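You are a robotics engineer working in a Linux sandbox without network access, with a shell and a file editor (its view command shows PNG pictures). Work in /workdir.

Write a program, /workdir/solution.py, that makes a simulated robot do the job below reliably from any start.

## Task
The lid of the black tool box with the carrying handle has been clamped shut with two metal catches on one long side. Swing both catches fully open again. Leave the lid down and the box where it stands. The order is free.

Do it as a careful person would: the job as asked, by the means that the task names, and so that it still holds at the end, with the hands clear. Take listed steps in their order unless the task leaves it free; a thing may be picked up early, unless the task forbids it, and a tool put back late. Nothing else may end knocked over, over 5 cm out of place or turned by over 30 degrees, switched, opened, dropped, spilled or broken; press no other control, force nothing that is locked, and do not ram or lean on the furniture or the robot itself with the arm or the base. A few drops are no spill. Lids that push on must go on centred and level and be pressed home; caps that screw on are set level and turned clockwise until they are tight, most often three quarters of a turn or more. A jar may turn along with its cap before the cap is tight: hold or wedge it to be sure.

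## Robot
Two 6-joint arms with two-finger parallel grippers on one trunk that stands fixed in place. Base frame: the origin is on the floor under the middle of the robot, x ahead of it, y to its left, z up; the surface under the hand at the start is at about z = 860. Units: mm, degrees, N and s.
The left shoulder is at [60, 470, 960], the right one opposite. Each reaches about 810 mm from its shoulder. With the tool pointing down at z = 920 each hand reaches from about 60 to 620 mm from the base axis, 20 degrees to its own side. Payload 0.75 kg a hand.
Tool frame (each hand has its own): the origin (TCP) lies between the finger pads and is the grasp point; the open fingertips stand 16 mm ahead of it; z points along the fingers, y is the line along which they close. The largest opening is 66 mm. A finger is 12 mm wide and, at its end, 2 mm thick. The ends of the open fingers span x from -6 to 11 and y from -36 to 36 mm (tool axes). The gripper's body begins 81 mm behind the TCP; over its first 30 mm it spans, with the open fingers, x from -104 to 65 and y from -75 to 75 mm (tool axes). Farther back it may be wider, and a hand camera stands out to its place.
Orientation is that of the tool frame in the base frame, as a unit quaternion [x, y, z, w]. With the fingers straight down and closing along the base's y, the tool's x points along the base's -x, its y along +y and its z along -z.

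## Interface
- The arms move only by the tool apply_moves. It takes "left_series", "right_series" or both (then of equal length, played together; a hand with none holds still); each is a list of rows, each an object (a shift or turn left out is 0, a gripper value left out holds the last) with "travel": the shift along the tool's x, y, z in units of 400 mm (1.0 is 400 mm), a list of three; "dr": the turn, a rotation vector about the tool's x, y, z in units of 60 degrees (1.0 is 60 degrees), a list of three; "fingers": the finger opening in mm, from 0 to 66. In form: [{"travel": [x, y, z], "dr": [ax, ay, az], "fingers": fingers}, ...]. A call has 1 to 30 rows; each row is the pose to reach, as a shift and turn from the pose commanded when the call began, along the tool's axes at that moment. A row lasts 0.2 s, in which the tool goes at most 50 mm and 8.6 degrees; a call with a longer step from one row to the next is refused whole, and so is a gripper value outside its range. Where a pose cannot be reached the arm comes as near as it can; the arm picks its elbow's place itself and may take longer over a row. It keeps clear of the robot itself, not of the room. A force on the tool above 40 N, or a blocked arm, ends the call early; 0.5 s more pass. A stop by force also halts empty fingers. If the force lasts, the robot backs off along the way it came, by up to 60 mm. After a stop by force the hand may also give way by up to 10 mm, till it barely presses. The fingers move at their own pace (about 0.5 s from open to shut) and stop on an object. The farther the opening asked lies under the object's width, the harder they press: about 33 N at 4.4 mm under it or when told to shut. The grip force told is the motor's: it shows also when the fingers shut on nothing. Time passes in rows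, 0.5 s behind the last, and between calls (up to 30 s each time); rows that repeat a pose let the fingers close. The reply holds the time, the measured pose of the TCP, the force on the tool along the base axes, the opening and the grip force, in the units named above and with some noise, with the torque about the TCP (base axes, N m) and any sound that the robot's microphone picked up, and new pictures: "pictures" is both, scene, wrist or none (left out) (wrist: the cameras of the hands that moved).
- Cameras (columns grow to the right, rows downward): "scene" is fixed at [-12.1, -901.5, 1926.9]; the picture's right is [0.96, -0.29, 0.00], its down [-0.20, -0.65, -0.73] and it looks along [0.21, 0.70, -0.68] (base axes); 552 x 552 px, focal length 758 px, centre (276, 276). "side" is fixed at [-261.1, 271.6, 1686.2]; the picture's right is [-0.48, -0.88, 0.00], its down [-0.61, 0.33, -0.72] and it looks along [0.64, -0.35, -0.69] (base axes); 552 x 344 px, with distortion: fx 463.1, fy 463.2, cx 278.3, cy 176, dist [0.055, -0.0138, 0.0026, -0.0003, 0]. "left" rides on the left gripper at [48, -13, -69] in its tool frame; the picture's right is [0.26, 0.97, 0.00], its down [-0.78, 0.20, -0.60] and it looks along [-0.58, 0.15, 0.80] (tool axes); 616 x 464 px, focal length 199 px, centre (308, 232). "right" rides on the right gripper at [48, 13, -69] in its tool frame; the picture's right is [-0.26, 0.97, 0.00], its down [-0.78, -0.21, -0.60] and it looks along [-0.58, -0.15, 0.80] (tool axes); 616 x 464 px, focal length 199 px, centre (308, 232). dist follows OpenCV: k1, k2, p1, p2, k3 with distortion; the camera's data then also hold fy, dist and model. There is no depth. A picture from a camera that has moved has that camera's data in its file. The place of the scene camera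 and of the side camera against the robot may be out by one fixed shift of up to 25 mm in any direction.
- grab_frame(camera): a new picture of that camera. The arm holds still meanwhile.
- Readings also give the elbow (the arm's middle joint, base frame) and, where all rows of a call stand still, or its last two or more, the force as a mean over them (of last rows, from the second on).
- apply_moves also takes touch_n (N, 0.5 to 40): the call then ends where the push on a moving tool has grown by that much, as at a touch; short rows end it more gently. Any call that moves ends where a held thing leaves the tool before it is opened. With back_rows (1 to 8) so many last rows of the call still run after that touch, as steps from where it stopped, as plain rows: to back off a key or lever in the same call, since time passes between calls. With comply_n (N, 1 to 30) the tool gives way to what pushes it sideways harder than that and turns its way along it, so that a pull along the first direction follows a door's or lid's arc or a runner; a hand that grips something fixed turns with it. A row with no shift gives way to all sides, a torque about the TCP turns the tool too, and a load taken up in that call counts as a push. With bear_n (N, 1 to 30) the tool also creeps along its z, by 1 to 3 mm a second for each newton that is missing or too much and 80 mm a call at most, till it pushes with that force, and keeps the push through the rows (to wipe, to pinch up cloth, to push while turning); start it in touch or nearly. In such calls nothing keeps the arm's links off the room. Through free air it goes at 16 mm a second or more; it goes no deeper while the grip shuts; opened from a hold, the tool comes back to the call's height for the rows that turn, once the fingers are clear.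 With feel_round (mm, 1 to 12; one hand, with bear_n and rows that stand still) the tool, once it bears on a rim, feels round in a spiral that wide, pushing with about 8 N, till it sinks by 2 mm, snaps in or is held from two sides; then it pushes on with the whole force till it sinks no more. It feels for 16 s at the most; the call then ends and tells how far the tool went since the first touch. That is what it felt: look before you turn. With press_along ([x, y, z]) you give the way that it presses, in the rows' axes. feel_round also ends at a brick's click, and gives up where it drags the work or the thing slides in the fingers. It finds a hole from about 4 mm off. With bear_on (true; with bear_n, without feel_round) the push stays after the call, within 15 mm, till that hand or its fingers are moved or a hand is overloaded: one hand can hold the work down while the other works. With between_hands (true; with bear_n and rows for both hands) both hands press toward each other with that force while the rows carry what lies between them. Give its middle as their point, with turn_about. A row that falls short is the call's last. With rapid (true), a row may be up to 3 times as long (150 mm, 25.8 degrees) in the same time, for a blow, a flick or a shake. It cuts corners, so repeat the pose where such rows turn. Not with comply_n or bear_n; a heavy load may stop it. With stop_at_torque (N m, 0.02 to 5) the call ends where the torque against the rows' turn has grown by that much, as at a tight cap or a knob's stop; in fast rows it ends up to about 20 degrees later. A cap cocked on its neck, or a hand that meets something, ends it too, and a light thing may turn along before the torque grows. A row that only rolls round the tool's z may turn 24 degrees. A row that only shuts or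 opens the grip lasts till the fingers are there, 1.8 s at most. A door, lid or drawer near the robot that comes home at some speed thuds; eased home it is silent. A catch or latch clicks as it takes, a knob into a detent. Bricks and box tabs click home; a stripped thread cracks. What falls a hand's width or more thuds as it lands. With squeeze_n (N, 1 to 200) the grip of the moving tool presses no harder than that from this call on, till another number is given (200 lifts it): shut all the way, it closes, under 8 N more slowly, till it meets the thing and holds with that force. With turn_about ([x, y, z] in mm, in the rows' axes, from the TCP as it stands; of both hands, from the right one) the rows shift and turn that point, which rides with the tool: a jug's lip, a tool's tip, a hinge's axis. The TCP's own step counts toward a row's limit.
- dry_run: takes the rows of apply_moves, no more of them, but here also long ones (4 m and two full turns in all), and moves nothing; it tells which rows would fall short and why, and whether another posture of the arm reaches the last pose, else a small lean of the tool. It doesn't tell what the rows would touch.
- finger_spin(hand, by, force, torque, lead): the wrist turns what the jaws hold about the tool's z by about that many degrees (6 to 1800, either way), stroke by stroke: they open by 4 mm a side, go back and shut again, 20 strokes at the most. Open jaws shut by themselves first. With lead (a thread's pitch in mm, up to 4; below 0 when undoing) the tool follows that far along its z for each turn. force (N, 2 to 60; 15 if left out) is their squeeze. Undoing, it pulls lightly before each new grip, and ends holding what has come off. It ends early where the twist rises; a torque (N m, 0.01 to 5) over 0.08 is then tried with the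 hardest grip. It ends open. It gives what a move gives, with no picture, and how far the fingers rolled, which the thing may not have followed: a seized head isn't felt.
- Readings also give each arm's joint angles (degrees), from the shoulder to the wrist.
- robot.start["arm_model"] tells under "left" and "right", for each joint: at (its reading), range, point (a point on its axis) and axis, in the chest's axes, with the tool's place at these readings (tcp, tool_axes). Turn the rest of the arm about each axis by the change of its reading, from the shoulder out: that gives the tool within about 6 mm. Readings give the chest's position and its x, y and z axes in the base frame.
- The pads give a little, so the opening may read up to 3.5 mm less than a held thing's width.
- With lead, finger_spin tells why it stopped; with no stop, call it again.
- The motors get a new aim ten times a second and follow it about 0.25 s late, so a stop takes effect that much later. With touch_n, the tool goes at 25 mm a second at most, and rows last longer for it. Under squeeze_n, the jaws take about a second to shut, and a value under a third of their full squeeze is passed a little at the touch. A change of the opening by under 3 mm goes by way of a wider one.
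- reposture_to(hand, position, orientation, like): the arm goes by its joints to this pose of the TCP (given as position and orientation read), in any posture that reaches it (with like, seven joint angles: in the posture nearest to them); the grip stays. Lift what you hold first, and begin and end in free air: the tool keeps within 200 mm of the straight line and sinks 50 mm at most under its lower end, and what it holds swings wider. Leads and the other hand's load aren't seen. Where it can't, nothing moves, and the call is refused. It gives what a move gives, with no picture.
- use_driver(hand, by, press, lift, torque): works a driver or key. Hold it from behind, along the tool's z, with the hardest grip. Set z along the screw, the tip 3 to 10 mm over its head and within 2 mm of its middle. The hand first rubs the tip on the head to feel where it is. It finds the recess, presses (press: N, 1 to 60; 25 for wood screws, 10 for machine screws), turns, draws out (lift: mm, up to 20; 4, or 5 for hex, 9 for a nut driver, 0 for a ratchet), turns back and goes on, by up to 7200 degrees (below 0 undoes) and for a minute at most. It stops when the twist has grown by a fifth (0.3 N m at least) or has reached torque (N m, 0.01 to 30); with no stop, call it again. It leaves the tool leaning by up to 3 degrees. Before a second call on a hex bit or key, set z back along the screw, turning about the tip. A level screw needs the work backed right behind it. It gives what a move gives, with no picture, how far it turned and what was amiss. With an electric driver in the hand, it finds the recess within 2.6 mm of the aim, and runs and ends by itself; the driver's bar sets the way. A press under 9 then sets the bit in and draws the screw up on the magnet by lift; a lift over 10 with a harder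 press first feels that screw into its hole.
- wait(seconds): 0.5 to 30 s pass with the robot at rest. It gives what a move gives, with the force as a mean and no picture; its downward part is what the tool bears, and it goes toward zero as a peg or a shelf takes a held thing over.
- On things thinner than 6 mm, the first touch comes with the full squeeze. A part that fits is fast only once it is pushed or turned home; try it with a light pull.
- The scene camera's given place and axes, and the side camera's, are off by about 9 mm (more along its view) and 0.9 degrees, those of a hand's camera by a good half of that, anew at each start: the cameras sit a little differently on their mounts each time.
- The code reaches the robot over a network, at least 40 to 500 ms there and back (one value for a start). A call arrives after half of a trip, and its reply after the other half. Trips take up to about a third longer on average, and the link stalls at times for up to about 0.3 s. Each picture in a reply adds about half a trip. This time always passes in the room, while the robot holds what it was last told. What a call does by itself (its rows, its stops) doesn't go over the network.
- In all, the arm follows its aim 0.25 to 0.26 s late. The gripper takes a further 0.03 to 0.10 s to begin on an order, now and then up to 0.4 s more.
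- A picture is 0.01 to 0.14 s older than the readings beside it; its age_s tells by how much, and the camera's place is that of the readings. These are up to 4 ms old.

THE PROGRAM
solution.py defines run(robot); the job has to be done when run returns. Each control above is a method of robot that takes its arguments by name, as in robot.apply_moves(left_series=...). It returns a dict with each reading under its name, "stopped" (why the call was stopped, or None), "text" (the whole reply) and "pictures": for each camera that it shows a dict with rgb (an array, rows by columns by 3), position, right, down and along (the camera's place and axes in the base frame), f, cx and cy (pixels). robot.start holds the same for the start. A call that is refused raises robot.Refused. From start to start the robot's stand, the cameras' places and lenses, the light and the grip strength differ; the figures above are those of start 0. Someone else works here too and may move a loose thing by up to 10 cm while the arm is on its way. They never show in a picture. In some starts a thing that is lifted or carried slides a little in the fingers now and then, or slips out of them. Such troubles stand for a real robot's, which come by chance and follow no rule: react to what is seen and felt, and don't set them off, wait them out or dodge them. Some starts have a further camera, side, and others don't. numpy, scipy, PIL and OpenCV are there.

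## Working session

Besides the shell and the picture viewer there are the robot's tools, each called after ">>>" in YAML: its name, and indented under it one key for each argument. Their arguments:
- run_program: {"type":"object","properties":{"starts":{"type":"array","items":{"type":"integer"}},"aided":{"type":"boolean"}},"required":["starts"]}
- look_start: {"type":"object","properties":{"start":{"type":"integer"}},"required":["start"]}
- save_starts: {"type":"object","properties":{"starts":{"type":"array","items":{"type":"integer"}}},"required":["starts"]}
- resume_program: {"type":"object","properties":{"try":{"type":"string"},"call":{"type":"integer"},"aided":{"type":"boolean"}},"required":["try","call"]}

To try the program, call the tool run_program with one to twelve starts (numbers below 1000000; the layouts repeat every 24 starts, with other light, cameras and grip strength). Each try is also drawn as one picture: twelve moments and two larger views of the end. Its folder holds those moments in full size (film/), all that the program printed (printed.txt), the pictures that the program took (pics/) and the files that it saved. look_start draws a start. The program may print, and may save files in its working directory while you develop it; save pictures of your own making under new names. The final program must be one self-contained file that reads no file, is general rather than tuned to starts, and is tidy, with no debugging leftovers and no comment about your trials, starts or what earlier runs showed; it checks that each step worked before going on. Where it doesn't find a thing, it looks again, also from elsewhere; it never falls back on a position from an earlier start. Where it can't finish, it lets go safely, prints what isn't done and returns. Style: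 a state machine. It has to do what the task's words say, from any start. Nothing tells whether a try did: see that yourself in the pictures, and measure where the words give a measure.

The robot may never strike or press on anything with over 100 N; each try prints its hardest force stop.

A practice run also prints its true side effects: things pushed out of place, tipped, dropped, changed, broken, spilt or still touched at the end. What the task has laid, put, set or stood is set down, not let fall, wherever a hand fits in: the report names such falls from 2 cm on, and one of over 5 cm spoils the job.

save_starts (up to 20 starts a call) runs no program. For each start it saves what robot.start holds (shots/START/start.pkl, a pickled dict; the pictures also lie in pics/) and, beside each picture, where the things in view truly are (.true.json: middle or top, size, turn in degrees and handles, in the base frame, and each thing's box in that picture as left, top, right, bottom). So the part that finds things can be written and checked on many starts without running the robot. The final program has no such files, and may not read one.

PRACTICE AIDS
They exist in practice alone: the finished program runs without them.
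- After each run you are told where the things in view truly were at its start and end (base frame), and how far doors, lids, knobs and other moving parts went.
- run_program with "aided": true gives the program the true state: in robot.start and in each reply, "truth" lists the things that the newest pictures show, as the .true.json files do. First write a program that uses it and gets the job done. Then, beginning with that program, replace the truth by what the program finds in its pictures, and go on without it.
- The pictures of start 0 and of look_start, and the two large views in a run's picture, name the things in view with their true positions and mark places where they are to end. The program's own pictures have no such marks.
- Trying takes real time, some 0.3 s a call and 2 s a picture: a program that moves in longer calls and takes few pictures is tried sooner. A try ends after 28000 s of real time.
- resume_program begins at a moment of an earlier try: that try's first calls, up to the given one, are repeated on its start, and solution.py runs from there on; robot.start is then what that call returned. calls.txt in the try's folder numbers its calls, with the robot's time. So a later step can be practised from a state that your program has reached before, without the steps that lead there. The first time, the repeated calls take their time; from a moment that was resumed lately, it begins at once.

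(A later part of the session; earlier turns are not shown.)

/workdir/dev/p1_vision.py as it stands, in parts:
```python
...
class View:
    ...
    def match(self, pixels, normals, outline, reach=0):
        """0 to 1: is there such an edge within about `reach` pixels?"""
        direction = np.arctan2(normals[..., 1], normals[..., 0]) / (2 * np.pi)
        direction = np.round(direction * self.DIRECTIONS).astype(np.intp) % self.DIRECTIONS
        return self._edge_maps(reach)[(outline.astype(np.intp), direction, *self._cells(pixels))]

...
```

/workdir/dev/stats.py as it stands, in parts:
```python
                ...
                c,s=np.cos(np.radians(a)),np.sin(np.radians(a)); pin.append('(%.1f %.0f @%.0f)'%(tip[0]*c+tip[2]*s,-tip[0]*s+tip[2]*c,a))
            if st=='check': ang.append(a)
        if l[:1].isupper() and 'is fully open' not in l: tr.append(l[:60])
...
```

>>> run_program:
  starts: [0,12,13,14,15,16,17,18,19,20,21,22]
  aided: true

```text
start 0: the program ran to its end; ended at 168 s after 41 calls; force stops 0; side effects: none; picture: runs/019_start0/film.png
truly, at the start (base frame, mm): left catch middle [356.0, 184.0, 1012.0], turned to -0.0 degrees (shut 0.0, open 110.0); right catch middle [356.0, 16.0, 1012.0], turned to -0.0 degrees (shut 0.0, open 110.0); black spares box lid middle [449.0, 100.0, 1026.0], turned to -0.0 degrees (shut 0.0, open 105.0); black spares box middle [450.0, 100.0, 921.0], turned -90.0 degrees; belt speed switch middle [647.0, -451.0, 920.0], turned to -45.0 degrees (shut -45.0, open 45.0); lower belt switch middle [647.0, -390.0, 920.0], turned to 0.0 degrees (shut -50.0, open 50.0); upper belt switch middle [647.0, -329.0, 920.0], turned to 0.0 degrees (shut -50.0, open 50.0)
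truly, at the end (base frame, mm): left catch middle [309.0, 183.0, 951.0], turned to 110.0 degrees (shut 0.0, open 110.0); right catch middle [309.0, 15.0, 951.0], turned to 110.0 degrees (shut 0.0, open 110.0); black spares box lid middle [450.0, 99.0, 1026.0], turned to -0.0 degrees (shut 0.0, open 105.0); belt speed switch middle [647.0, -451.0, 920.0], turned to -45.0 degrees (shut -45.0, open 45.0); lower belt switch middle [647.0, -390.0, 920.0], turned to 0.0 degrees (shut -50.0, open 50.0)
truly, parts that move: left catch turns from 0 (shut) to 110 (open) degrees: -0 at the start, -0 to 110 on the way, 110 at the end; right catch turns from 0 (shut) to 110 (open) degrees: -0 at the start, -0 to 110 on the way, 110 at the end; black spares box lid turns from 0 (shut) to 105 (open) degrees: -0 at the start, -0 to -0 on the way, -0 at the end; belt speed switch turns from -45 (shut) to 45 (open) degrees: -45 at the start, -45 to -45 on the way, -45 at the end; lower belt switch turns from -50 (shut) to 50 (open) degrees: 0 at the start, 0 to 0 on the way, 0 at the end; upper belt switch turns from -50 (shut) to 50 (open) degrees: 0 at the start, 0 to 0 on the way, 0 at the end; upright clamp handle slides from 0 (shut) to -43 (open) mm: 0 at the start, 0 to 0 on the way, 0 at the end; upright clamp screw turns from 0 (shut) to 3700 (open) degrees: 7.3 at the start, 7.3 to 7.3 on the way, 7.3 at the end

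start 12: the program ran to its end; ended at 164 s after 40 calls; force stops 0; side effects: none; picture: runs/019_start12/film.png
truly, at the start (base frame, mm): left catch middle [406.0, 184.0, 1012.0], turned to -0.0 degrees (shut 0.0, open 110.0); right catch middle [406.0, 16.0, 1012.0], turned to -0.0 degrees (shut 0.0, open 110.0); black spares box lid middle [499.0, 100.0, 1026.0], turned to -0.0 degrees (shut 0.0, open 105.0); black spares box middle [500.0, 100.0, 921.0], turned -90.0 degrees
truly, at the end (base frame, mm): left catch middle [356.0, 176.0, 951.0], turned to 110.0 degrees (shut 0.0, open 110.0); right catch middle [362.0, 8.0, 951.0], turned to 110.0 degrees (shut 0.0, open 110.0); black spares box lid middle [500.0, 98.0, 1026.0], turned to -0.0 degrees (shut 0.0, open 105.0)
truly, parts that move: left catch turns from 0 (shut) to 110 (open) degrees: -0 at the start, -0 to 110 on the way, 110 at the end; right catch turns from 0 (shut) to 110 (open) degrees: -0 at the start, -0 to 110 on the way, 110 at the end; black spares box lid turns from 0 (shut) to 105 (open) degrees: -0 at the start, -0 to -0 on the way, -0 at the end; upright clamp handle slides from 0 (shut) to -43 (open) mm: 0 at the start, 0 to 0 on the way, 0 at the end; upright clamp screw turns from 0 (shut) to 3700 (open) degrees: 7.3 at the start, 7.3 to 7.3 on the way, 7.3 at the end; upper belt switch turns from -50 (shut) to 50 (open) degrees: 0 at the start, 0 to 0 on the way, 0 at the end; upright clamp pad slides from -58 (shut) to 42 (open) mm: 0.1 at the start, 0.1 to 0.1 on the way, 0.1 at the end
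SWING: stopped in row 23 (right hand): the held thing left the tool; the commanded pose is now the measured one

start 13: the program ran to its end; ended at 162 s after 40 calls; force stops 0; side effects: none; picture: runs/019_start13/film.png
truly, at the start (base frame, mm): left catch middle [406.0, 184.0, 1012.0], turned to -0.0 degrees (shut 0.0, open 110.0); right catch middle [406.0, 16.0, 1012.0], turned to -0.0 degrees (shut 0.0, open 110.0); black spares box lid middle [499.0, 100.0, 1026.0], turned to -0.0 degrees (shut 0.0, open 105.0); black spares box middle [500.0, 100.0, 921.0], turned -90.0 degrees
truly, at the end (base frame, mm): left catch middle [358.0, 185.0, 951.0], turned to 110.0 degrees (shut 0.0, open 110.0); right catch middle [358.0, 17.0, 951.0], turned to 110.0 degrees (shut 0.0, open 110.0); black spares box lid middle [499.0, 101.0, 1026.0], turned to -0.0 degrees (shut 0.0, open 105.0)
truly, parts that move: left catch turns from 0 (shut) to 110 (open) degrees: -0 at the start, -0 to 110 on the way, 110 at the end; right catch turns from 0 (shut) to 110 (open) degrees: -0 at the start, -0 to 110 on the way, 110 at the end; black spares box lid turns from 0 (shut) to 105 (open) degrees: -0 at the start, -0 to -0 on the way, -0 at the end; upright clamp handle slides from 0 (shut) to -43 (open) mm: 0 at the start, 0 to 0 on the way, 0 at the end; upper belt switch turns from -50 (shut) to 50 (open) degrees: 0 at the start, 0 to 0 on the way, 0 at the end; upright clamp screw turns from 0 (shut) to 3700 (open) degrees: 7.3 at the start, 7.3 to 7.3 on the way, 7.3 at the end; upright clamp pad slides from -58 (shut) to 42 (open) mm: 0.1 at the start, 0.1 to 0.1 on the way, 0.1 at the end

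start 14: the program ran to its end; ended at 162 s after 40 calls; force stops 0; side effects: none; picture: runs/019_start14/film.png
truly, at the start (base frame, mm): left catch middle [406.0, 184.0, 1012.0], turned to -0.0 degrees (shut 0.0, open 110.0); right catch middle [406.0, 16.0, 1012.0], turned to -0.0 degrees (shut 0.0, open 110.0); black spares box lid middle [499.0, 100.0, 1026.0], turned to -0.0 degrees (shut 0.0, open 105.0); black spares box middle [500.0, 100.0, 921.0], turned -90.0 degrees
truly, at the end (base frame, mm): left catch middle [359.0, 183.0, 951.0], turned to 110.0 degrees (shut 0.0, open 110.0); right catch middle [359.0, 15.0, 952.0], turned to 109.3 degrees (shut 0.0, open 110.0); black spares box lid middle [500.0, 100.0, 1026.0], turned to -0.0 degrees (shut 0.0, open 105.0)
truly, parts that move: left catch turns from 0 (shut) to 110 (open) degrees: -0 at the start, -0 to 110 on the way, 110 at the end; right catch turns from 0 (shut) to 110 (open) degrees: -0 at the start, -0 to 109.3 on the way, 109.3 at the end; black spares box lid turns from 0 (shut) to 105 (open) degrees: -0 at the start, -0 to -0 on the way, -0 at the end; upright clamp handle slides from 0 (shut) to -43 (open) mm: 0 at the start, 0 to 0 on the way, 0 at the end; upright clamp screw turns from 0 (shut) to 3700 (open) degrees: 7.3 at the start, 7.3 to 7.3 on the way, 7.3 at the end; upper belt switch turns from -50 (shut) to 50 (open) degrees: 0 at the start, 0 to 0 on the way, 0 at the end; upright clamp pad slides from -58 (shut) to 42 (open) mm: 0.1 at the start, 0.1 to 0.1 on the way, 0.1 at the end

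start 15: the program ran to its end; ended at 163 s after 40 calls; force stops 0; side effects: none; picture: runs/019_start15/film.png
truly, at the start (base frame, mm): left catch middle [406.0, 184.0, 1012.0], turned to -0.0 degrees (shut 0.0, open 110.0); right catch middle [406.0, 16.0, 1012.0], turned to -0.0 degrees (shut 0.0, open 110.0); black spares box lid middle [499.0, 100.0, 1026.0], turned to -0.0 degrees (shut 0.0, open 105.0); black spares box middle [500.0, 100.0, 921.0], turned -90.0 degrees
truly, at the end (base frame, mm): left catch middle [359.0, 184.0, 951.0], turned to 110.0 degrees (shut 0.0, open 110.0); right catch middle [361.0, 16.0, 951.0], turned to 110.0 degrees (shut 0.0, open 110.0); black spares box lid middle [501.0, 101.0, 1026.0], turned to -0.0 degrees (shut 0.0, open 105.0)
truly, parts that move: left catch turns from 0 (shut) to 110 (open) degrees: -0 at the start, -0 to 110 on the way, 110 at the end; right catch turns from 0 (shut) to 110 (open) degrees: -0 at the start, -0 to 110 on the way, 110 at the end; black spares box lid turns from 0 (shut) to 105 (open) degrees: -0 at the start, -0 to -0 on the way, -0 at the end; upright clamp handle slides from 0 (shut) to -43 (open) mm: 0 at the start, 0 to 0 on the way, 0 at the end; upright clamp screw turns from 0 (shut) to 3700 (open) degrees: 7.3 at the start, 7.3 to 7.3 on the way, 7.3 at the end; upper belt switch turns from -50 (shut) to 50 (open) degrees: 0 at the start, 0 to 0 on the way, 0 at the end; upright clamp pad slides from -58 (shut) to 42 (open) mm: 0.1 at the start, 0.1 to 0.1 on the way, 0.1 at the end

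start 16: the program ran to its end; ended at 168 s after 41 calls; force stops 0; side effects: none; picture: runs/019_start16/film.png
truly, at the start (base frame, mm): left catch middle [406.0, 184.0, 1012.0], turned to -0.0 degrees (shut 0.0, open 110.0); right catch middle [406.0, 16.0, 1012.0], turned to -0.0 degrees (shut 0.0, open 110.0); black spares box lid middle [499.0, 100.0, 1026.0], turned to -0.0 degrees (shut 0.0, open 105.0); black spares box middle [500.0, 100.0, 921.0], turned -90.0 degrees
truly, at the end (base frame, mm): left catch middle [358.0, 185.0, 951.0], turned to 110.0 degrees (shut 0.0, open 110.0); right catch middle [357.0, 17.0, 953.0], turned to 107.7 degrees (shut 0.0, open 110.0); black spares box lid middle [499.0, 101.0, 1026.0], turned to -0.0 degrees (shut 0.0, open 105.0)
truly, parts that move: left catch turns from 0 (shut) to 110 (open) degrees: -0 at the start, -0 to 110 on the way, 110 at the end; right catch turns from 0 (shut) to 110 (open) degrees: -0 at the start, -0 to 107.7 on the way, 107.7 at the end; black spares box lid turns from 0 (shut) to 105 (open) degrees: -0 at the start, -0 to -0 on the way, -0 at the end; upright clamp screw turns from 0 (shut) to 3700 (open) degrees: 7.3 at the start, 7.3 to 7.3 on the way, 7.3 at the end; upper belt switch turns from -50 (shut) to 50 (open) degrees: 0 at the start, 0 to 0 on the way, 0 at the end; upright clamp handle slides from 0 (shut) to -43 (open) mm: 0 at the start, 0 to 0 on the way, 0 at the end

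start 17: the program ran to its end; ended at 162 s after 40 calls; force stops 0; side effects: none; picture: runs/019_start17/film.png
truly, at the start (base frame, mm): left catch middle [406.0, 184.0, 1012.0], turned to -0.0 degrees (shut 0.0, open 110.0); right catch middle [406.0, 16.0, 1012.0], turned to -0.0 degrees (shut 0.0, open 110.0); black spares box lid middle [499.0, 100.0, 1026.0], turned to -0.0 degrees (shut 0.0, open 105.0); black spares box middle [500.0, 100.0, 921.0], turned -90.0 degrees
truly, at the end (base frame, mm): left catch middle [361.0, 183.0, 951.0], turned to 110.0 degrees (shut 0.0, open 110.0); right catch middle [361.0, 15.0, 951.0], turned to 110.0 degrees (shut 0.0, open 110.0)
truly, parts that move: left catch turns from 0 (shut) to 110 (open) degrees: -0 at the start, -0 to 110 on the way, 110 at the end; right catch turns from 0 (shut) to 110 (open) degrees: -0 at the start, -0 to 110 on the way, 110 at the end; black spares box lid turns from 0 (shut) to 105 (open) degrees: -0 at the start, -0 to -0 on the way, -0 at the end; upright clamp handle slides from 0 (shut) to -43 (open) mm: 0 at the start, 0 to 0 on the way, 0 at the end; upper belt switch turns from -50 (shut) to 50 (open) degrees: 0 at the start, 0 to 0 on the way, 0 at the end; upright clamp screw turns from 0 (shut) to 3700 (open) degrees: 7.3 at the start, 7.3 to 7.3 on the way, 7.3 at the end; upright clamp pad slides from -58 (shut) to 42 (open) mm: 0.1 at the start, 0.1 to 0.1 on the way, 0.1 at the end

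start 18: the program ran to its end; ended at 163 s after 41 calls; force stops 0; side effects: none; picture: runs/019_start18/film.png
truly, at the start (base frame, mm): left catch middle [406.0, 184.0, 1012.0], turned to -0.0 degrees (shut 0.0, open 110.0); right catch middle [406.0, 16.0, 1012.0], turned to -0.0 degrees (shut 0.0, open 110.0); black spares box lid middle [499.0, 100.0, 1026.0], turned to -0.0 degrees (shut 0.0, open 105.0); black spares box middle [500.0, 100.0, 921.0], turned -90.0 degrees
truly, at the end (base frame, mm): left catch middle [360.0, 183.0, 951.0], turned to 110.0 degrees (shut 0.0, open 110.0); right catch middle [360.0, 15.0, 951.0], turned to 110.0 degrees (shut 0.0, open 110.0); black spares box lid middle [500.0, 99.0, 1026.0], turned to -0.0 degrees (shut 0.0, open 105.0)
truly, parts that move: left catch turns from 0 (shut) to 110 (open) degrees: -0 at the start, -0 to 110 on the way, 110 at the end; right catch turns from 0 (shut) to 110 (open) degrees: -0 at the start, -0 to 110 on the way, 110 at the end; black spares box lid turns from 0 (shut) to 105 (open) degrees: -0 at the start, -0 to -0 on the way, -0 at the end; upright clamp handle slides from 0 (shut) to -43 (open) mm: 0 at the start, 0 to 0 on the way, 0 at the end; upper belt switch turns from -50 (shut) to 50 (open) degrees: 0 at the start, 0 to 0 on the way, 0 at the end; upright clamp screw turns from 0 (shut) to 3700 (open) degrees: 7.3 at the start, 7.3 to 7.3 on the way, 7.3 at the end

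start 19: the program ran to its end; ended at 170 s after 40 calls; force stops 0; side effects: none; picture: runs/019_start19/film.png
truly, at the start (base frame, mm): left catch middle [406.0, 184.0, 1012.0], turned to -0.0 degrees (shut 0.0, open 110.0); right catch middle [406.0, 16.0, 1012.0], turned to -0.0 degrees (shut 0.0, open 110.0); black spares box lid middle [499.0, 100.0, 1026.0], turned to -0.0 degrees (shut 0.0, open 105.0); black spares box middle [500.0, 100.0, 921.0], turned -90.0 degrees
truly, at the end (base frame, mm): left catch middle [360.0, 184.0, 951.0], turned to 110.0 degrees (shut 0.0, open 110.0); right catch middle [360.0, 16.0, 951.0], turned to 110.0 degrees (shut 0.0, open 110.0); black spares box lid middle [500.0, 100.0, 1026.0], turned to -0.0 degrees (shut 0.0, open 105.0)
truly, parts that move: left catch turns from 0 (shut) to 110 (open) degrees: -0 at the start, -0 to 110 on the way, 110 at the end; right catch turns from 0 (shut) to 110 (open) degrees: -0 at the start, -0 to 110 on the way, 110 at the end; black spares box lid turns from 0 (shut) to 105 (open) degrees: -0 at the start, -0 to -0 on the way, -0 at the end; upright clamp handle slides from 0 (shut) to -43 (open) mm: 0 at the start, 0 to 0 on the way, 0 at the end; upright clamp screw turns from 0 (shut) to 3700 (open) degrees: 7.3 at the start, 7.3 to 7.3 on the way, 7.3 at the end; upper belt switch turns from -50 (shut) to 50 (open) degrees: 0 at the start, 0 to 0 on the way, 0 at the end; upright clamp pad slides from -58 (shut) to 42 (open) mm: 0.1 at the start, 0.1 to 0.1 on the way, 0.1 at the end

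start 20: the program ran to its end; ended at 179 s after 40 calls; force stops 0; side effects: none; picture: runs/019_start20/film.png
truly, at the start (base frame, mm): left catch middle [406.0, 184.0, 1012.0], turned to -0.0 degrees (shut 0.0, open 110.0); right catch middle [406.0, 16.0, 1012.0], turned to -0.0 degrees (shut 0.0, open 110.0); black spares box lid middle [499.0, 100.0, 1026.0], turned to -0.0 degrees (shut 0.0, open 105.0); black spares box middle [500.0, 100.0, 921.0], turned -90.0 degrees
truly, at the end (base frame, mm): left catch middle [358.0, 183.0, 951.0], turned to 110.0 degrees (shut 0.0, open 110.0); right catch middle [360.0, 15.0, 951.0], turned to 110.0 degrees (shut 0.0, open 110.0); black spares box lid middle [500.0, 100.0, 1026.0], turned to -0.0 degrees (shut 0.0, open 105.0)
truly, parts that move: left catch turns from 0 (shut) to 110 (open) degrees: -0 at the start, -0 to 110 on the way, 110 at the end; right catch turns from 0 (shut) to 110 (open) degrees: -0 at the start, -0 to 110 on the way, 110 at the end; black spares box lid turns from 0 (shut) to 105 (open) degrees: -0 at the start, -0 to -0 on the way, -0 at the end; upright clamp handle slides from 0 (shut) to -43 (open) mm: 0 at the start, 0 to 0 on the way, 0 at the end; upright clamp screw turns from 0 (shut) to 3700 (open) degrees: 7.3 at the start, 7.3 to 7.3 on the way, 7.3 at the end; upper belt switch turns from -50 (shut) to 50 (open) degrees: 0 at the start, 0 to 0 on the way, 0 at the end; upright clamp pad slides from -58 (shut) to 42 (open) mm: 0.1 at the start, 0.1 to 0.1 on the way, 0.1 at the end

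start 21: the program ran to its end; ended at 161 s after 40 calls; force stops 0; side effects: none; picture: runs/019_start21/film.png
truly, at the start (base frame, mm): left catch middle [406.0, 184.0, 1012.0], turned to -0.0 degrees (shut 0.0, open 110.0); right catch middle [406.0, 16.0, 1012.0], turned to -0.0 degrees (shut 0.0, open 110.0); black spares box lid middle [499.0, 100.0, 1026.0], turned to -0.0 degrees (shut 0.0, open 105.0); black spares box middle [500.0, 100.0, 921.0], turned -90.0 degrees
truly, at the end (base frame, mm): left catch middle [360.0, 185.0, 951.0], turned to 110.0 degrees (shut 0.0, open 110.0); right catch middle [360.0, 17.0, 951.0], turned to 110.0 degrees (shut 0.0, open 110.0); black spares box lid middle [501.0, 101.0, 1026.0], turned to -0.0 degrees (shut 0.0, open 105.0)
truly, parts that move: left catch turns from 0 (shut) to 110 (open) degrees: -0 at the start, -0 to 110 on the way, 110 at the end; right catch turns from 0 (shut) to 110 (open) degrees: -0 at the start, -0 to 110 on the way, 110 at the end; black spares box lid turns from 0 (shut) to 105 (open) degrees: -0 at the start, -0 to -0 on the way, -0 at the end; upright clamp handle slides from 0 (shut) to -43 (open) mm: 0 at the start, 0 to 0 on the way, 0 at the end; upright clamp screw turns from 0 (shut) to 3700 (open) degrees: 7.3 at the start, 7.3 to 7.3 on the way, 7.3 at the end; upright clamp pad slides from -58 (shut) to 42 (open) mm: 0.1 at the start, 0.1 to 0.1 on the way, 0.1 at the end

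start 22: the program ran to its end; ended at 228 s after 58 calls; force stops 0; side effects: none; picture: runs/019_start22/film.png
truly, at the start (base frame, mm): left catch middle [406.0, 184.0, 1012.0], turned to -0.0 degrees (shut 0.0, open 110.0); right catch middle [406.0, 16.0, 1012.0], turned to -0.0 degrees (shut 0.0, open 110.0); black spares box lid middle [499.0, 100.0, 1026.0], turned to -0.0 degrees (shut 0.0, open 105.0); black spares box middle [500.0, 100.0, 921.0], turned -90.0 degrees
truly, at the end (base frame, mm): left catch middle [362.0, 182.0, 951.0], turned to 110.0 degrees (shut 0.0, open 110.0); right catch middle [361.0, 14.0, 951.0], turned to 110.0 degrees (shut 0.0, open 110.0)
truly, parts that move: left catch turns from 0 (shut) to 110 (open) degrees: -0 at the start, -0 to 110 on the way, 110 at the end; right catch turns from 0 (shut) to 110 (open) degrees: -0 at the start, -0 to 110 on the way, 110 at the end; black spares box lid turns from 0 (shut) to 105 (open) degrees: -0 at the start, -0 to -0 on the way, -0 at the end; upright clamp handle slides from 0 (shut) to -43 (open) mm: 0 at the start, 0 to 0 on the way, 0 at the end; upright clamp screw turns from 0 (shut) to 3700 (open) degrees: 7.3 at the start, 7.3 to 7.3 on the way, 7.3 at the end; upright clamp pad slides from -58 (shut) to 42 (open) mm: 0.1 at the start, 0.1 to 0.1 on the way, 0.1 at the end
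UNCLAMP: stopped in row 6 (right hand): the held thing left the tool; the commanded pose is now the measured one
```

```bash
cd /workdir && sed -i "s/if st=='check': ang.append(a)/if st=='check': ang.append(float(a))/" dev/stats.py && python3 dev/stats.py 019; for s in 12 16 22; do echo == $s; awk '/align +r/{p=1} /check +l|recover/{p=0} p' runs/019_start$s/out.txt; done
```

```text
019_start0 ev 259 m 0.61 j 6 ae 2.0 F 26uncr lid [85.1 89.5] al 5 (-4.1 64 @16) (-5.8 64 @16) g [25.2, 25.1] a [110.4, 109.8] mv 2/0.3 end [110. 110.] []
019_start12 ev 220 m 0.62 j 13 ae 3.7 F 28ster lid [80.3 86.6] al 4 (-3.8 65 @15) (-3.3 71 @17) g [25.4, 5.5] a [110.1, 111.0] mv 6/2.4 end [110. 110.] ['SWING: stopped in row 23 (right hand): the held thing left t']
019_start13 ev 226 m 0.62 j 4 ae 2.1 F 30uncr lid [87.8 86.4] al 4 (-4.0 65 @15) (-2.6 70 @16) g [25.5, 27.2] a [110.6, 110.6] mv 1/0.3 end [110. 110.] []
019_start14 ev 250 m 0.64 j 3 ae 1.8 F 29uncr lid [83. 90.] al 4 (-2.3 67 @15) (-4.8 68 @14) g [26.4, 26.4] a [110.5, 109.8] mv 3/0.3 end [110.  109.3] []
019_start15 ev 272 m 0.66 j 4 ae 4.5 F 27uncr lid [84.3 81.3] al 4 (-3.0 64 @18) (-3.0 72 @17) g [27.8, 26.6] a [110.3, 110.9] mv 3/0.7 end [110. 110.] []
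019_start16 ev 241 m 0.64 j 5 ae 2.2 F 33uncr lid [77.9 84.8] al 4 (-3.8 66 @16) (0.3 72 @16) g [25.2, 28.8] a [110.3, 108.4] mv 1/0.3 end [110.  107.7] []
019_start17 ev 303 m 0.63 j 3 ae 1.9 F 29uncr lid [89.8 89.8] al 4 (-5.3 64 @15) (-3.4 70 @17) g [24.8, 27.0] a [110.4, 110.6] mv 4/0.3 end [110. 110.] []
019_start18 ev 295 m 0.67 j 9 ae 2.4 F 26cher lid [84.3 87.1] al 4 (-4.5 67 @15) (-2.9 68 @16) g [25.4, 26.9] a [110.4, 110.7] mv 2/0.3 end [110. 110.] []
019_start19 ev 257 m 0.66 j 3 ae 3.4 F 27ster lid [81.8 81.1] al 4 (-5.3 66 @15) (-5.8 70 @15) g [25.2, 26.6] a [110.3, 110.7] mv 2/0.3 end [110. 110.] []
019_start20 ev 228 m 0.69 j 2 ae 1.6 F 26insr lid [82.2 89.8] al 4 (-3.3 65 @16) (-5.3 66 @18) g [25.4, 25.4] a [110.0, 111.5] mv 1/0.3 end [110. 110.] []
019_start21 ev 247 m 0.67 j 4 ae 4.4 F 28uncr lid [86.  82.9] al 4 (-4.2 66 @16) (-1.8 72 @16) g [25.2, 27.8] a [110.4, 110.4] mv 2/0.3 end [110. 110.] []
019_start22 ev 264 m 0.67 j 14 ae 1.9 F 29recr lid [87.  93.9 91.9] al 6 (-4.9 63 @15) (-5.9 69 @17) g [25.2, 26.9] a [110.5, 111.0] mv 6/0.3 end [110. 110.] ['UNCLAMP: stopped in row 6 (right hand): the held thing left ']
== 12
27 align    r err (-0.7 -0.8 -6.4) F (-8 -16 -5) grip 65.9 elb 61  true (403.5 100.0 -0.3 110.0 -0.0)
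      tip (-36.2 -4.9 94.5) jump (-1.1 1.5 -0.4) rot (-1.9 1.1 1.3) yaw 1.3 ang (115.0 1.4) ev 383 m 0.77 0.68
28 align    r err (1.1 -1.4 0.6) F (-10 -20 -6) grip 65.9 elb 60  true (403.5 100.0 -0.3 110.0 -0.0)
      tip (-3.0 -1.7 68.7) jump (0.5 -0.3 0.2) rot (-1.7 1.2 1.5) yaw 0.0 ang (115.0 0.9) ev 220 m 0.52 0.65
29 pinch    r fingers (30.8 12.8) true (403.5 100.0 -0.3 110.0 -0.0)
30 unclamp  r err (-1.8 -0.5 0.5) F (8 20 3) grip 30.0 elb 64  true (403.5 100.0 -0.3 110.0 17.0)
      tip (-23.9 0.2 67.4) jump (-0.2 0.8 0.5) rot (-1.7 0.9 1.2) yaw 0.2 ang (115.0 16.9) ev 289 m 0.73 0.67
   ! stopped in row 23 (right hand): the held thing left the tool; the commanded pose is now the measured one
31 swing    r err (-9.4 4.8 -0.2) F (-1 -4 -1) grip 5.5 elb 83  true (404.5 95.5 1.7 110.0 110.0)
SWING: stopped in row 23 (right hand): the held thing left the tool; the commanded pose is now the measured one
32 check    r fingers (65.9 0.1) true (404.5 94.0 2.4 110.0 110.0)
33 check    r err (-1.7 -2.9 7.6) F (4 15 -3) grip 65.9 elb 84  true (404.5 94.0 2.4 110.0 110.0)
      tip (-110.4 7.3 7.3) jump (-6.8 11.4 -0.8) rot (-1.8 -0.0 0.8) yaw -0.1 ang (111.0 111.0) ev 622 m 0.87 0.71
34 check    r err (-0.5 1.5 0.2) F (-3 -20 -11) grip 65.9 elb 64  true (404.5 94.0 2.4 110.0 110.0)
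== 16
28 align    r err (0.9 -1.8 -4.3) F (-2 -2 4) grip 66.0 elb 60  true (403.5 100.0 -0.3 110.0 -0.0)
      tip (-31.7 -8.1 95.8) jump (1.5 -0.5 -1.3) rot (-1.8 -3.5 2.4) yaw 1.4 ang (111.2 1.5) ev 342 m 0.70 0.74
29 align    r err (1.5 1.6 1.4) F (-11 -23 -7) grip 66.0 elb 59  true (403.5 100.0 -0.3 110.0 -0.0)
      tip (-1.8 1.9 70.0) jump (1.5 0.4 0.7) rot (-2.0 -3.5 3.1) yaw 1.9 ang (111.2 0.3) ev 247 m 0.48 0.73
30 pinch    r fingers (30.0 11.8) true (403.5 101.0 -0.3 110.0 -0.0)
31 unclamp  r err (-0.0 0.6 1.0) F (11 31 4) grip 30.0 elb 63  true (403.5 101.0 -0.3 110.0 16.2)
      tip (-20.0 -0.2 69.3) jump (-0.5 -1.1 0.3) rot (-1.7 -3.8 2.5) yaw 2.6 ang (111.2 16.3) ev 241 m 0.67 0.64
32 swing    r err (-12.3 6.0 4.6) F (-8 2 9) grip 28.8 elb 81  true (403.5 101.0 -0.3 110.0 107.2)
33 check    r fingers (65.7 0.1) true (403.5 101.0 -0.3 110.0 107.4)
34 check    r err (1.3 -0.1 3.9) F (6 20 -2) grip 65.7 elb 83  true (403.5 101.0 -0.3 110.0 107.5)
      tip (-96.7 -9.5 7.4) jump (-0.3 -5.2 -0.3) rot (-1.3 -4.0 3.4) yaw 2.0 ang (110.4 108.4) ev 642 m 0.90 0.73
35 check    r err (-1.6 1.3 2.1) F (-4 -22 -11) grip 65.7 elb 62  true (403.5 101.0 -0.3 110.0 107.7)
== 22
27 align    r err (0.5 -1.9 -2.6) F (-2 -4 3) grip 65.8 elb 60  true (406.0 98.0 -0.0 110.0 -0.0)
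      tip (-41.1 4.1 100.2) jump (-8.4 11.6 1.4) rot (-0.7 4.2 3.2) yaw 4.7 ang (114.6 1.2) ev 473 m 0.80 0.72
28 align    r err (0.1 0.5 0.3) F (1 4 7) grip 65.8 elb 63  true (406.0 98.0 -0.0 110.0 -0.0)
      tip (-4.8 -0.9 68.4) jump (-0.4 -1.3 0.2) rot (-0.3 4.1 2.8) yaw -3.7 ang (114.6 0.5) ev 264 m 0.56 0.67
29 pinch    r fingers (30.1 11.8) true (406.0 98.0 -0.0 110.0 0.3)
   ! stopped in row 6 (right hand): the held thing left the tool; the commanded pose is now the measured one
30 unclamp  r err (6.7 -1.8 3.2) F (-9 -20 -5) grip 21.7 elb 67  true (406.0 97.0 -0.0 110.0 0.4)
UNCLAMP: stopped in row 6 (right hand): the held thing left the tool; the commanded pose is now the measured one
45 align    r err (1.9 1.2 -2.2) F (-10 -18 -6) grip 65.5 elb 61  true (406.5 97.0 -0.3 110.0 -0.0)
      tip (-33.6 -2.1 102.2) jump (-2.7 1.8 1.9) rot (-0.5 4.4 3.7) yaw -1.5 ang (115.0 1.8) ev 452 m 0.75 0.74
46 align    r err (0.0 1.3 -0.6) F (-12 -22 -9) grip 65.5 elb 60  true (406.5 97.0 -0.3 110.0 -0.0)
      tip (-4.4 0.4 67.8) jump (0.8 -1.0 0.5) rot (0.0 4.2 3.6) yaw -3.2 ang (115.0 0.5) ev 289 m 0.56 0.74
47 pinch    r fingers (29.7 11.8) true (406.5 97.0 -0.3 110.0 -0.0)
48 unclamp  r err (-2.2 -1.4 0.2) F (12 24 5) grip 29.4 elb 64  true (406.0 97.0 -0.0 110.0 17.2)
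      tip (-25.6 0.5 64.8) jump (-0.1 1.9 0.9) rot (-0.1 4.0 2.9) yaw -3.3 ang (114.6 16.7) ev 345 m 0.75 0.67
49 swing    r err (-6.5 -1.4 1.5) F (-8 -1 10) grip 26.9 elb 82  true (407.0 98.0 -0.0 110.0 110.0)
50 check    r fingers (65.8 0.1) true (407.0 98.0 -0.0 110.0 110.0)
51 check    r err (0.4 -2.2 -1.2) F (8 18 -2) grip 65.8 elb 82  true (407.0 98.0 -0.0 110.0 110.0)
      tip (-85.7 -7.2 0.4) jump (-1.9 4.5 -0.1) rot (-0.9 4.1 1.3) yaw -3.7 ang (111.8 111.0) ev 588 m 0.84 0.69
52 check    r err (-2.7 0.0 1.0) F (-5 -21 -12) grip 65.8 elb 60  true (407.0 98.0 -0.0 110.0 110.0)
```

```bash
cd /workdir && sed -n 1,50p runs/019_start22/out.txt; grep -B1 -E 'jump \((-?[6-9]|-?1[0-9])\.|jump \(\S+ (-?[6-9]|-?1[0-9])\.' runs/019_start18/out.txt
```

```text
 1 park     l err (-0.0 0.1 0.3) F (1 -2 -6) grip 66.1 elb 92  true None
  mount (1.5 -0.8 -1.6 1.2 0.1 0.3)
 2 park     r err (1.4 0.1 -1.5) F (12 -0 11) grip 66.1 elb 92  true None
  mount (4.8 0.5 1.4 -1.4 0.5 -0.3)
 5 inspect  l err (-4.6 -5.5 0.0) F (-5 11 -9) grip 66.1 elb 88  true (403.0 100.0 -0.0 -0.0 -0.0)
      tip (-104.1 -11.3 163.8) jump (10.5 -30.9 3.8) rot (-3.7 3.2 -1.1) yaw 0.2 ang (1.4 0.0) ev 417 m 0.76 0.69
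 6 inspect  r err (-0.5 1.3 -6.2) F (-6 -22 -13) grip 66.1 elb 57  true (403.0 100.0 -0.0 -0.0 -0.0)
      tip (-107.0 -46.3 158.1) jump (3.5 -22.7 4.4) rot (-0.2 5.0 4.8) yaw 0.2 ang (0.8 1.4) ev 517 m 0.79 0.72
 7 steady   r fingers (0.0 17.9) true (403.0 100.0 -0.0 -0.0 -0.0)
 8 steady   r err (1.3 -0.4 -1.1) F (-15 -18 -9) grip 0.0 elb 56 z 127.9 true (403.0 100.0 -0.0 -0.0 -0.0)
 9 steady   r err (2.8 1.3 17.1) F (11 15 20) grip 0.0 elb 68 z 87.1 true (403.0 100.0 -0.0 -0.0 -0.0)
10 steady   r err (1.9 2.0 25.7) F (9 13 22) grip 0.0 elb 69 z 87.0 true (403.0 100.0 -0.0 -0.0 -0.0)
11 align    l err (0.2 -0.1 -1.4) F (-9 8 -5) grip 66.1 elb 89  true (403.0 100.0 -0.0 -0.0 -0.0)
      tip (-25.5 -1.6 105.1) jump (-2.1 -1.6 -2.2) rot (-4.4 2.7 -0.2) yaw -1.0 ang (0.8 0.0) ev 459 m 0.71 0.75
12 align    l err (-1.1 1.7 -4.0) F (2 -2 8) grip 66.1 elb 94  true (403.0 100.0 -0.0 -0.0 -0.0)
      tip (-5.4 0.9 63.6) jump (-0.4 -0.8 -0.3) rot (-4.7 2.7 0.5) yaw -0.1 ang (1.1 0.0) ev 398 m 0.65 0.79
13 pinch    l fingers (27.3 12.7) true (403.0 100.0 -0.0 0.4 -0.0)
14 unclamp  l err (2.2 0.1 1.6) F (12 -12 5) grip 27.3 elb 97  true (403.0 100.0 -0.0 14.2 -0.0)
      tip (-20.8 -0.3 59.3) jump (-0.1 -0.5 0.6) rot (-4.6 2.6 0.4) yaw 0.6 ang (14.9 0.0) ev 310 m 0.72 0.78
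15 swing    l err (-0.3 2.2 1.7) F (-5 4 10) grip 25.2 elb 114  true (404.0 100.0 -0.0 110.0 -0.0)
16 check    l fingers (65.5 0.0) true (404.0 100.0 -0.0 110.0 -0.0)
17 check    l err (1.2 -0.6 2.8) F (1 1 -9) grip 65.5 elb 112  true (404.0 100.0 -0.0 110.0 -0.0)
      tip (-69.8 2.6 13.6) jump (0.6 -1.7 1.6) rot (-4.2 2.5 1.2) yaw 0.6 ang (110.5 0.0) ev 462 m 0.81 0.90
18 check    l err (-1.4 0.0 -0.9) F (-6 10 -9) grip 65.5 elb 91  true (404.0 100.0 -0.0 110.0 -0.0)
19 check    r err (0.1 -0.2 0.1) F (1 -0 -10) grip 0.0 elb 64  true (404.0 100.0 -0.0 110.0 -0.0)
20 check    r fingers (65.8 0.0) true (404.0 100.0 -0.0 110.0 -0.0)
21 inspect  l err (-0.6 0.7 1.7) F (8 -10 6) grip 65.5 elb 96  true (404.0 100.0 -0.0 110.0 -0.0)
      tip (-108.2 28.3 161.5) jump (2.4 2.6 -0.2) rot (-4.3 2.7 -0.8) yaw 1.4 ang (110.2 0.5) ev 462 m 0.75 0.93
22 inspect  r err (-1.0 1.1 -0.5) F (-1 -4 -1) grip 65.8 elb 56  true (404.0 100.0 -0.0 110.0 -0.0)
      tip (-111.8 -25.0 159.8) jump (-0.8 -1.1 0.3) rot (-0.1 4.1 4.7) yaw 4.8 ang (110.1 0.4) ev 484 m 0.80 0.74
23 steady   l fingers (0.0 25.4) true (404.0 100.0 -0.0 110.0 -0.0)
24 steady   l err (0.1 0.7 -1.1) F (-12 6 -6) grip 0.0 elb 90 z 127.9 true (404.0 100.0 -0.0 110.0 -0.0)
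25 steady   l err (2.6 -0.3 23.5) F (2 2 28) grip 0.0 elb 99 z 93.5 true (405.5 98.0 -0.3 110.0 -0.0)
26 steady   l err (2.4 -0.8 15.7) F (-5 6 9) grip 0.0 elb 98 z 93.9 true (406.0 98.0 -0.0 110.0 -0.0)
27 align    r err (0.5 -1.9 -2.6) F (-2 -4 3) grip 65.8 elb 60  true (406.0 98.0 -0.0 110.0 -0.0)
      tip (-41.1 4.1 100.2) jump (-8.4 11.6 1.4) rot (-0.7 4.2 3.2) yaw 4.7 ang (114.6 1.2) ev 473 m 0.80 0.72
28 align    r err (0.1 0.5 0.3) F (1 4 7) grip 65.8 elb 63  true (406.0 98.0 -0.0 110.0 -0.0)
      tip (-4.8 -0.9 68.4) jump (-0.4 -1.3 0.2) rot (-0.3 4.1 2.8) yaw -3.7 ang (114.6 0.5) ev 264 m 0.56 0.67
29 pinch    r fingers (30.1 11.8) true (406.0 98.0 -0.0 110.0 0.3)
   ! stopped in row 6 (right hand): the held thing left the tool; the commanded pose is now the measured one
30 unclamp  r err (6.7 -1.8 3.2) F (-9 -20 -5) grip 21.7 elb 67  true (406.0 97.0 -0.0 110.0 0.4)
UNCLAMP: stopped in row 6 (right hand): the held thing left the tool; the commanded pose is now the measured one
31 recover  r fingers (65.5 0.1) true (406.0 97.0 -0.0 110.0 0.0)
32 recover  r err (1.2 -1.3 12.4) F (-10 -24 -13) grip 65.5 elb 52  true (406.0 97.0 -0.0 110.0 0.0)
33 recover  r err (-5.5 -2.4 5.1) F (-7 1 -10) grip 65.5 elb 93  true (406.0 97.0 -0.0 110.0 0.0)
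34 recover  l err (1.0 0.8 0.6) F (0 -2 -9) grip 0.0 elb 92  true (406.0 97.0 -0.0 110.0 0.0)
35 recover  l fingers (65.5 0.0) true (406.0 97.0 -0.0 110.0 0.0)
36 recover  l err (-2.4 1.3 3.0) F (1 -2 -6) grip 65.5 elb 92  true None
39 inspect  r err (-17.0 3.5 12.8) F (-2 -6 -2) grip 65.5 elb 58  true (406.0 97.0 -0.0 110.0 0.0)
      tip (-107.9 -79.7 200.9) jump (4.1 -23.1 3.1) rot (0.6 4.3 5.5) yaw -0.0 ang (110.0 1.2) ev 414 m 0.78 0.80
12 align    l err (0.8 2.0 -4.1) F (-10 10 -6) grip 65.9 elb 88  true (403.5 100.0 -0.3 -0.0 -0.0)
      tip (-26.9 -5.7 103.2) jump (-4.5 -7.8 -1.4) rot (1.5 1.2 -3.8) yaw -4.4 ang (1.0 0.0) ev 472 m 0.73 0.77
```

```bash
cd /workdir && cat > dev/t_yaw.py <<'E'
import sys,glob,re,numpy as np
R={'l':[], 'r':[]}
for d in sorted(sum([glob.glob('/workdir/runs/%s*/out.txt'%a) for a in sys.argv[1:]],[])):
    Y={'l':[], 'r':[]}
    for l in open(d):
        g=re.match(r' ?(\d+) (\w+) +([lr]) ',l)
        if g: st,side=g.group(2),g.group(3)
        g=re.search(r'jump \(([^)]*)\) rot \(([^)]*)\) yaw (\S+)',l)
        if g: Y[side].append((st,float(g.group(2).split()[2]),float(g.group(3)),[float(x) for x in g.group(1).split()]))
    out=d.split('/')[-2]
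    for s in 'lr':
        al=[y for y in Y[s] if y[0]=='align']; ck=[y for y in Y[s] if y[0]=='check']
        if len(al)>1:
            R[s].append((Y[s][0][2],Y[s][0][1],al[1][2])); out+='  %s fix %5.1f seen %5.1f way %5.1f  jump %s chk %s'%(s,*R[s][-1],al[0][3],ck[0][3][1])
    print(out)
for s in 'lr':
    a=np.array(R[s]); print(s,'rms way-fix %.1f way-seen %.1f way-mid %.1f'%tuple(np.sqrt(np.mean(x**2)) for x in (a[:,2]-a[:,0],a[:,2]-a[:,1],a[:,2]-(a[:,0]+a[:,1])/2)))
E
python3 dev/t_yaw.py 016 018 019
```

```text
016_start6  l fix   0.3 seen   1.8 way   1.2  jump [0.1, 1.2, -0.6] chk -0.0  r fix   0.3 seen  -0.7 way  -2.1  jump [-3.1, 1.3, -0.2] chk 3.1
016_start8  l fix   0.1 seen  -1.0 way  -0.0  jump [-1.7, -1.2, -1.7] chk -1.5  r fix   0.1 seen  -1.2 way  -1.3  jump [-1.5, -0.1, -1.2] chk 1.1
016_start9  l fix   0.7 seen   0.4 way   0.3  jump [0.6, -0.1, -0.7] chk 1.6  r fix   0.7 seen  -0.2 way  -0.7  jump [-1.6, -0.2, -1.1] chk 1.1
018_start10  l fix  -0.2 seen   1.5 way   0.6  jump [0.1, -0.1, 0.4] chk -1.1  r fix  -0.2 seen   2.7 way   2.3  jump [1.0, -0.5, -1.9] chk -2.9
018_start11  l fix   0.2 seen  -2.3 way   0.6  jump [-2.6, -4.3, -1.1] chk 1.2  r fix   0.2 seen  -1.3 way   2.7  jump [0.1, -2.0, -0.6] chk -1.6
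019_start0  l fix  -0.6 seen   2.2 way  -0.6  jump [-0.4, 5.6, -1.2] chk -0.0  r fix  -0.6 seen  -2.1 way  -1.0  jump [-0.1, -1.8, -1.2] chk 1.4
019_start12  l fix   1.0 seen  -0.9 way  -0.7  jump [1.6, -0.2, -1.8] chk -1.4  r fix   1.0 seen   1.6 way   0.0  jump [-1.1, 1.5, -0.4] chk 11.4
019_start13  l fix  -0.2 seen  -1.9 way   0.5  jump [-1.6, -4.2, -0.0] chk -0.2  r fix  -0.2 seen  -2.5 way  -0.5  jump [0.2, -3.1, -0.2] chk 1.3
019_start14  l fix   0.8 seen  -0.6 way   0.7  jump [-0.9, -1.4, -1.0] chk -2.2  r fix   0.8 seen   1.3 way  -0.9  jump [-1.0, 2.9, -0.9] chk 0.4
019_start15  l fix  -0.5 seen  -0.2 way  -0.1  jump [1.9, -0.1, -2.0] chk -1.7  r fix  -0.5 seen   0.5 way   0.1  jump [-0.2, 0.7, -0.9] chk 1.4
019_start16  l fix  -0.1 seen   0.7 way  -0.2  jump [0.8, 1.9, -0.9] chk 0.9  r fix  -0.1 seen   1.6 way   1.9  jump [1.5, -0.5, -1.3] chk -5.2
019_start17  l fix   0.9 seen  -1.3 way   0.4  jump [-0.6, -2.8, -0.8] chk -0.2  r fix   0.9 seen  -2.4 way  -1.5  jump [-2.2, -2.4, -0.8] chk 1.4
019_start18  l fix   0.4 seen  -4.4 way   0.6  jump [-4.5, -7.8, -1.4] chk -0.6  r fix   0.4 seen  -1.8 way  -0.5  jump [-0.3, -2.7, -1.7] chk -0.9
019_start19  l fix  -0.0 seen  -2.2 way  -1.0  jump [-0.6, -2.0, -1.0] chk 2.5  r fix  -0.0 seen   1.1 way   0.1  jump [-0.2, 1.2, -1.0] chk -0.8
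019_start20  l fix  -0.1 seen   0.2 way  -0.1  jump [-0.9, 0.5, -0.6] chk -1.3  r fix  -0.1 seen   0.1 way   0.0  jump [0.7, 0.3, -1.1] chk 0.3
019_start21  l fix   0.9 seen   0.6 way  -0.6  jump [2.7, 2.4, -1.1] chk -0.0  r fix   0.9 seen   2.8 way   0.5  jump [-0.7, 3.0, -0.7] chk -1.2
019_start22  l fix   0.2 seen  -1.1 way  -0.1  jump [-2.1, -1.6, -2.2] chk -1.7  r fix   0.2 seen   4.8 way  -3.7  jump [-8.4, 11.6, 1.4] chk 4.5
l rms way-fix 0.7 way-seen 1.9 way-mid 1.0
r rms way-fix 1.8 way-seen 2.6 way-mid 2.0
```

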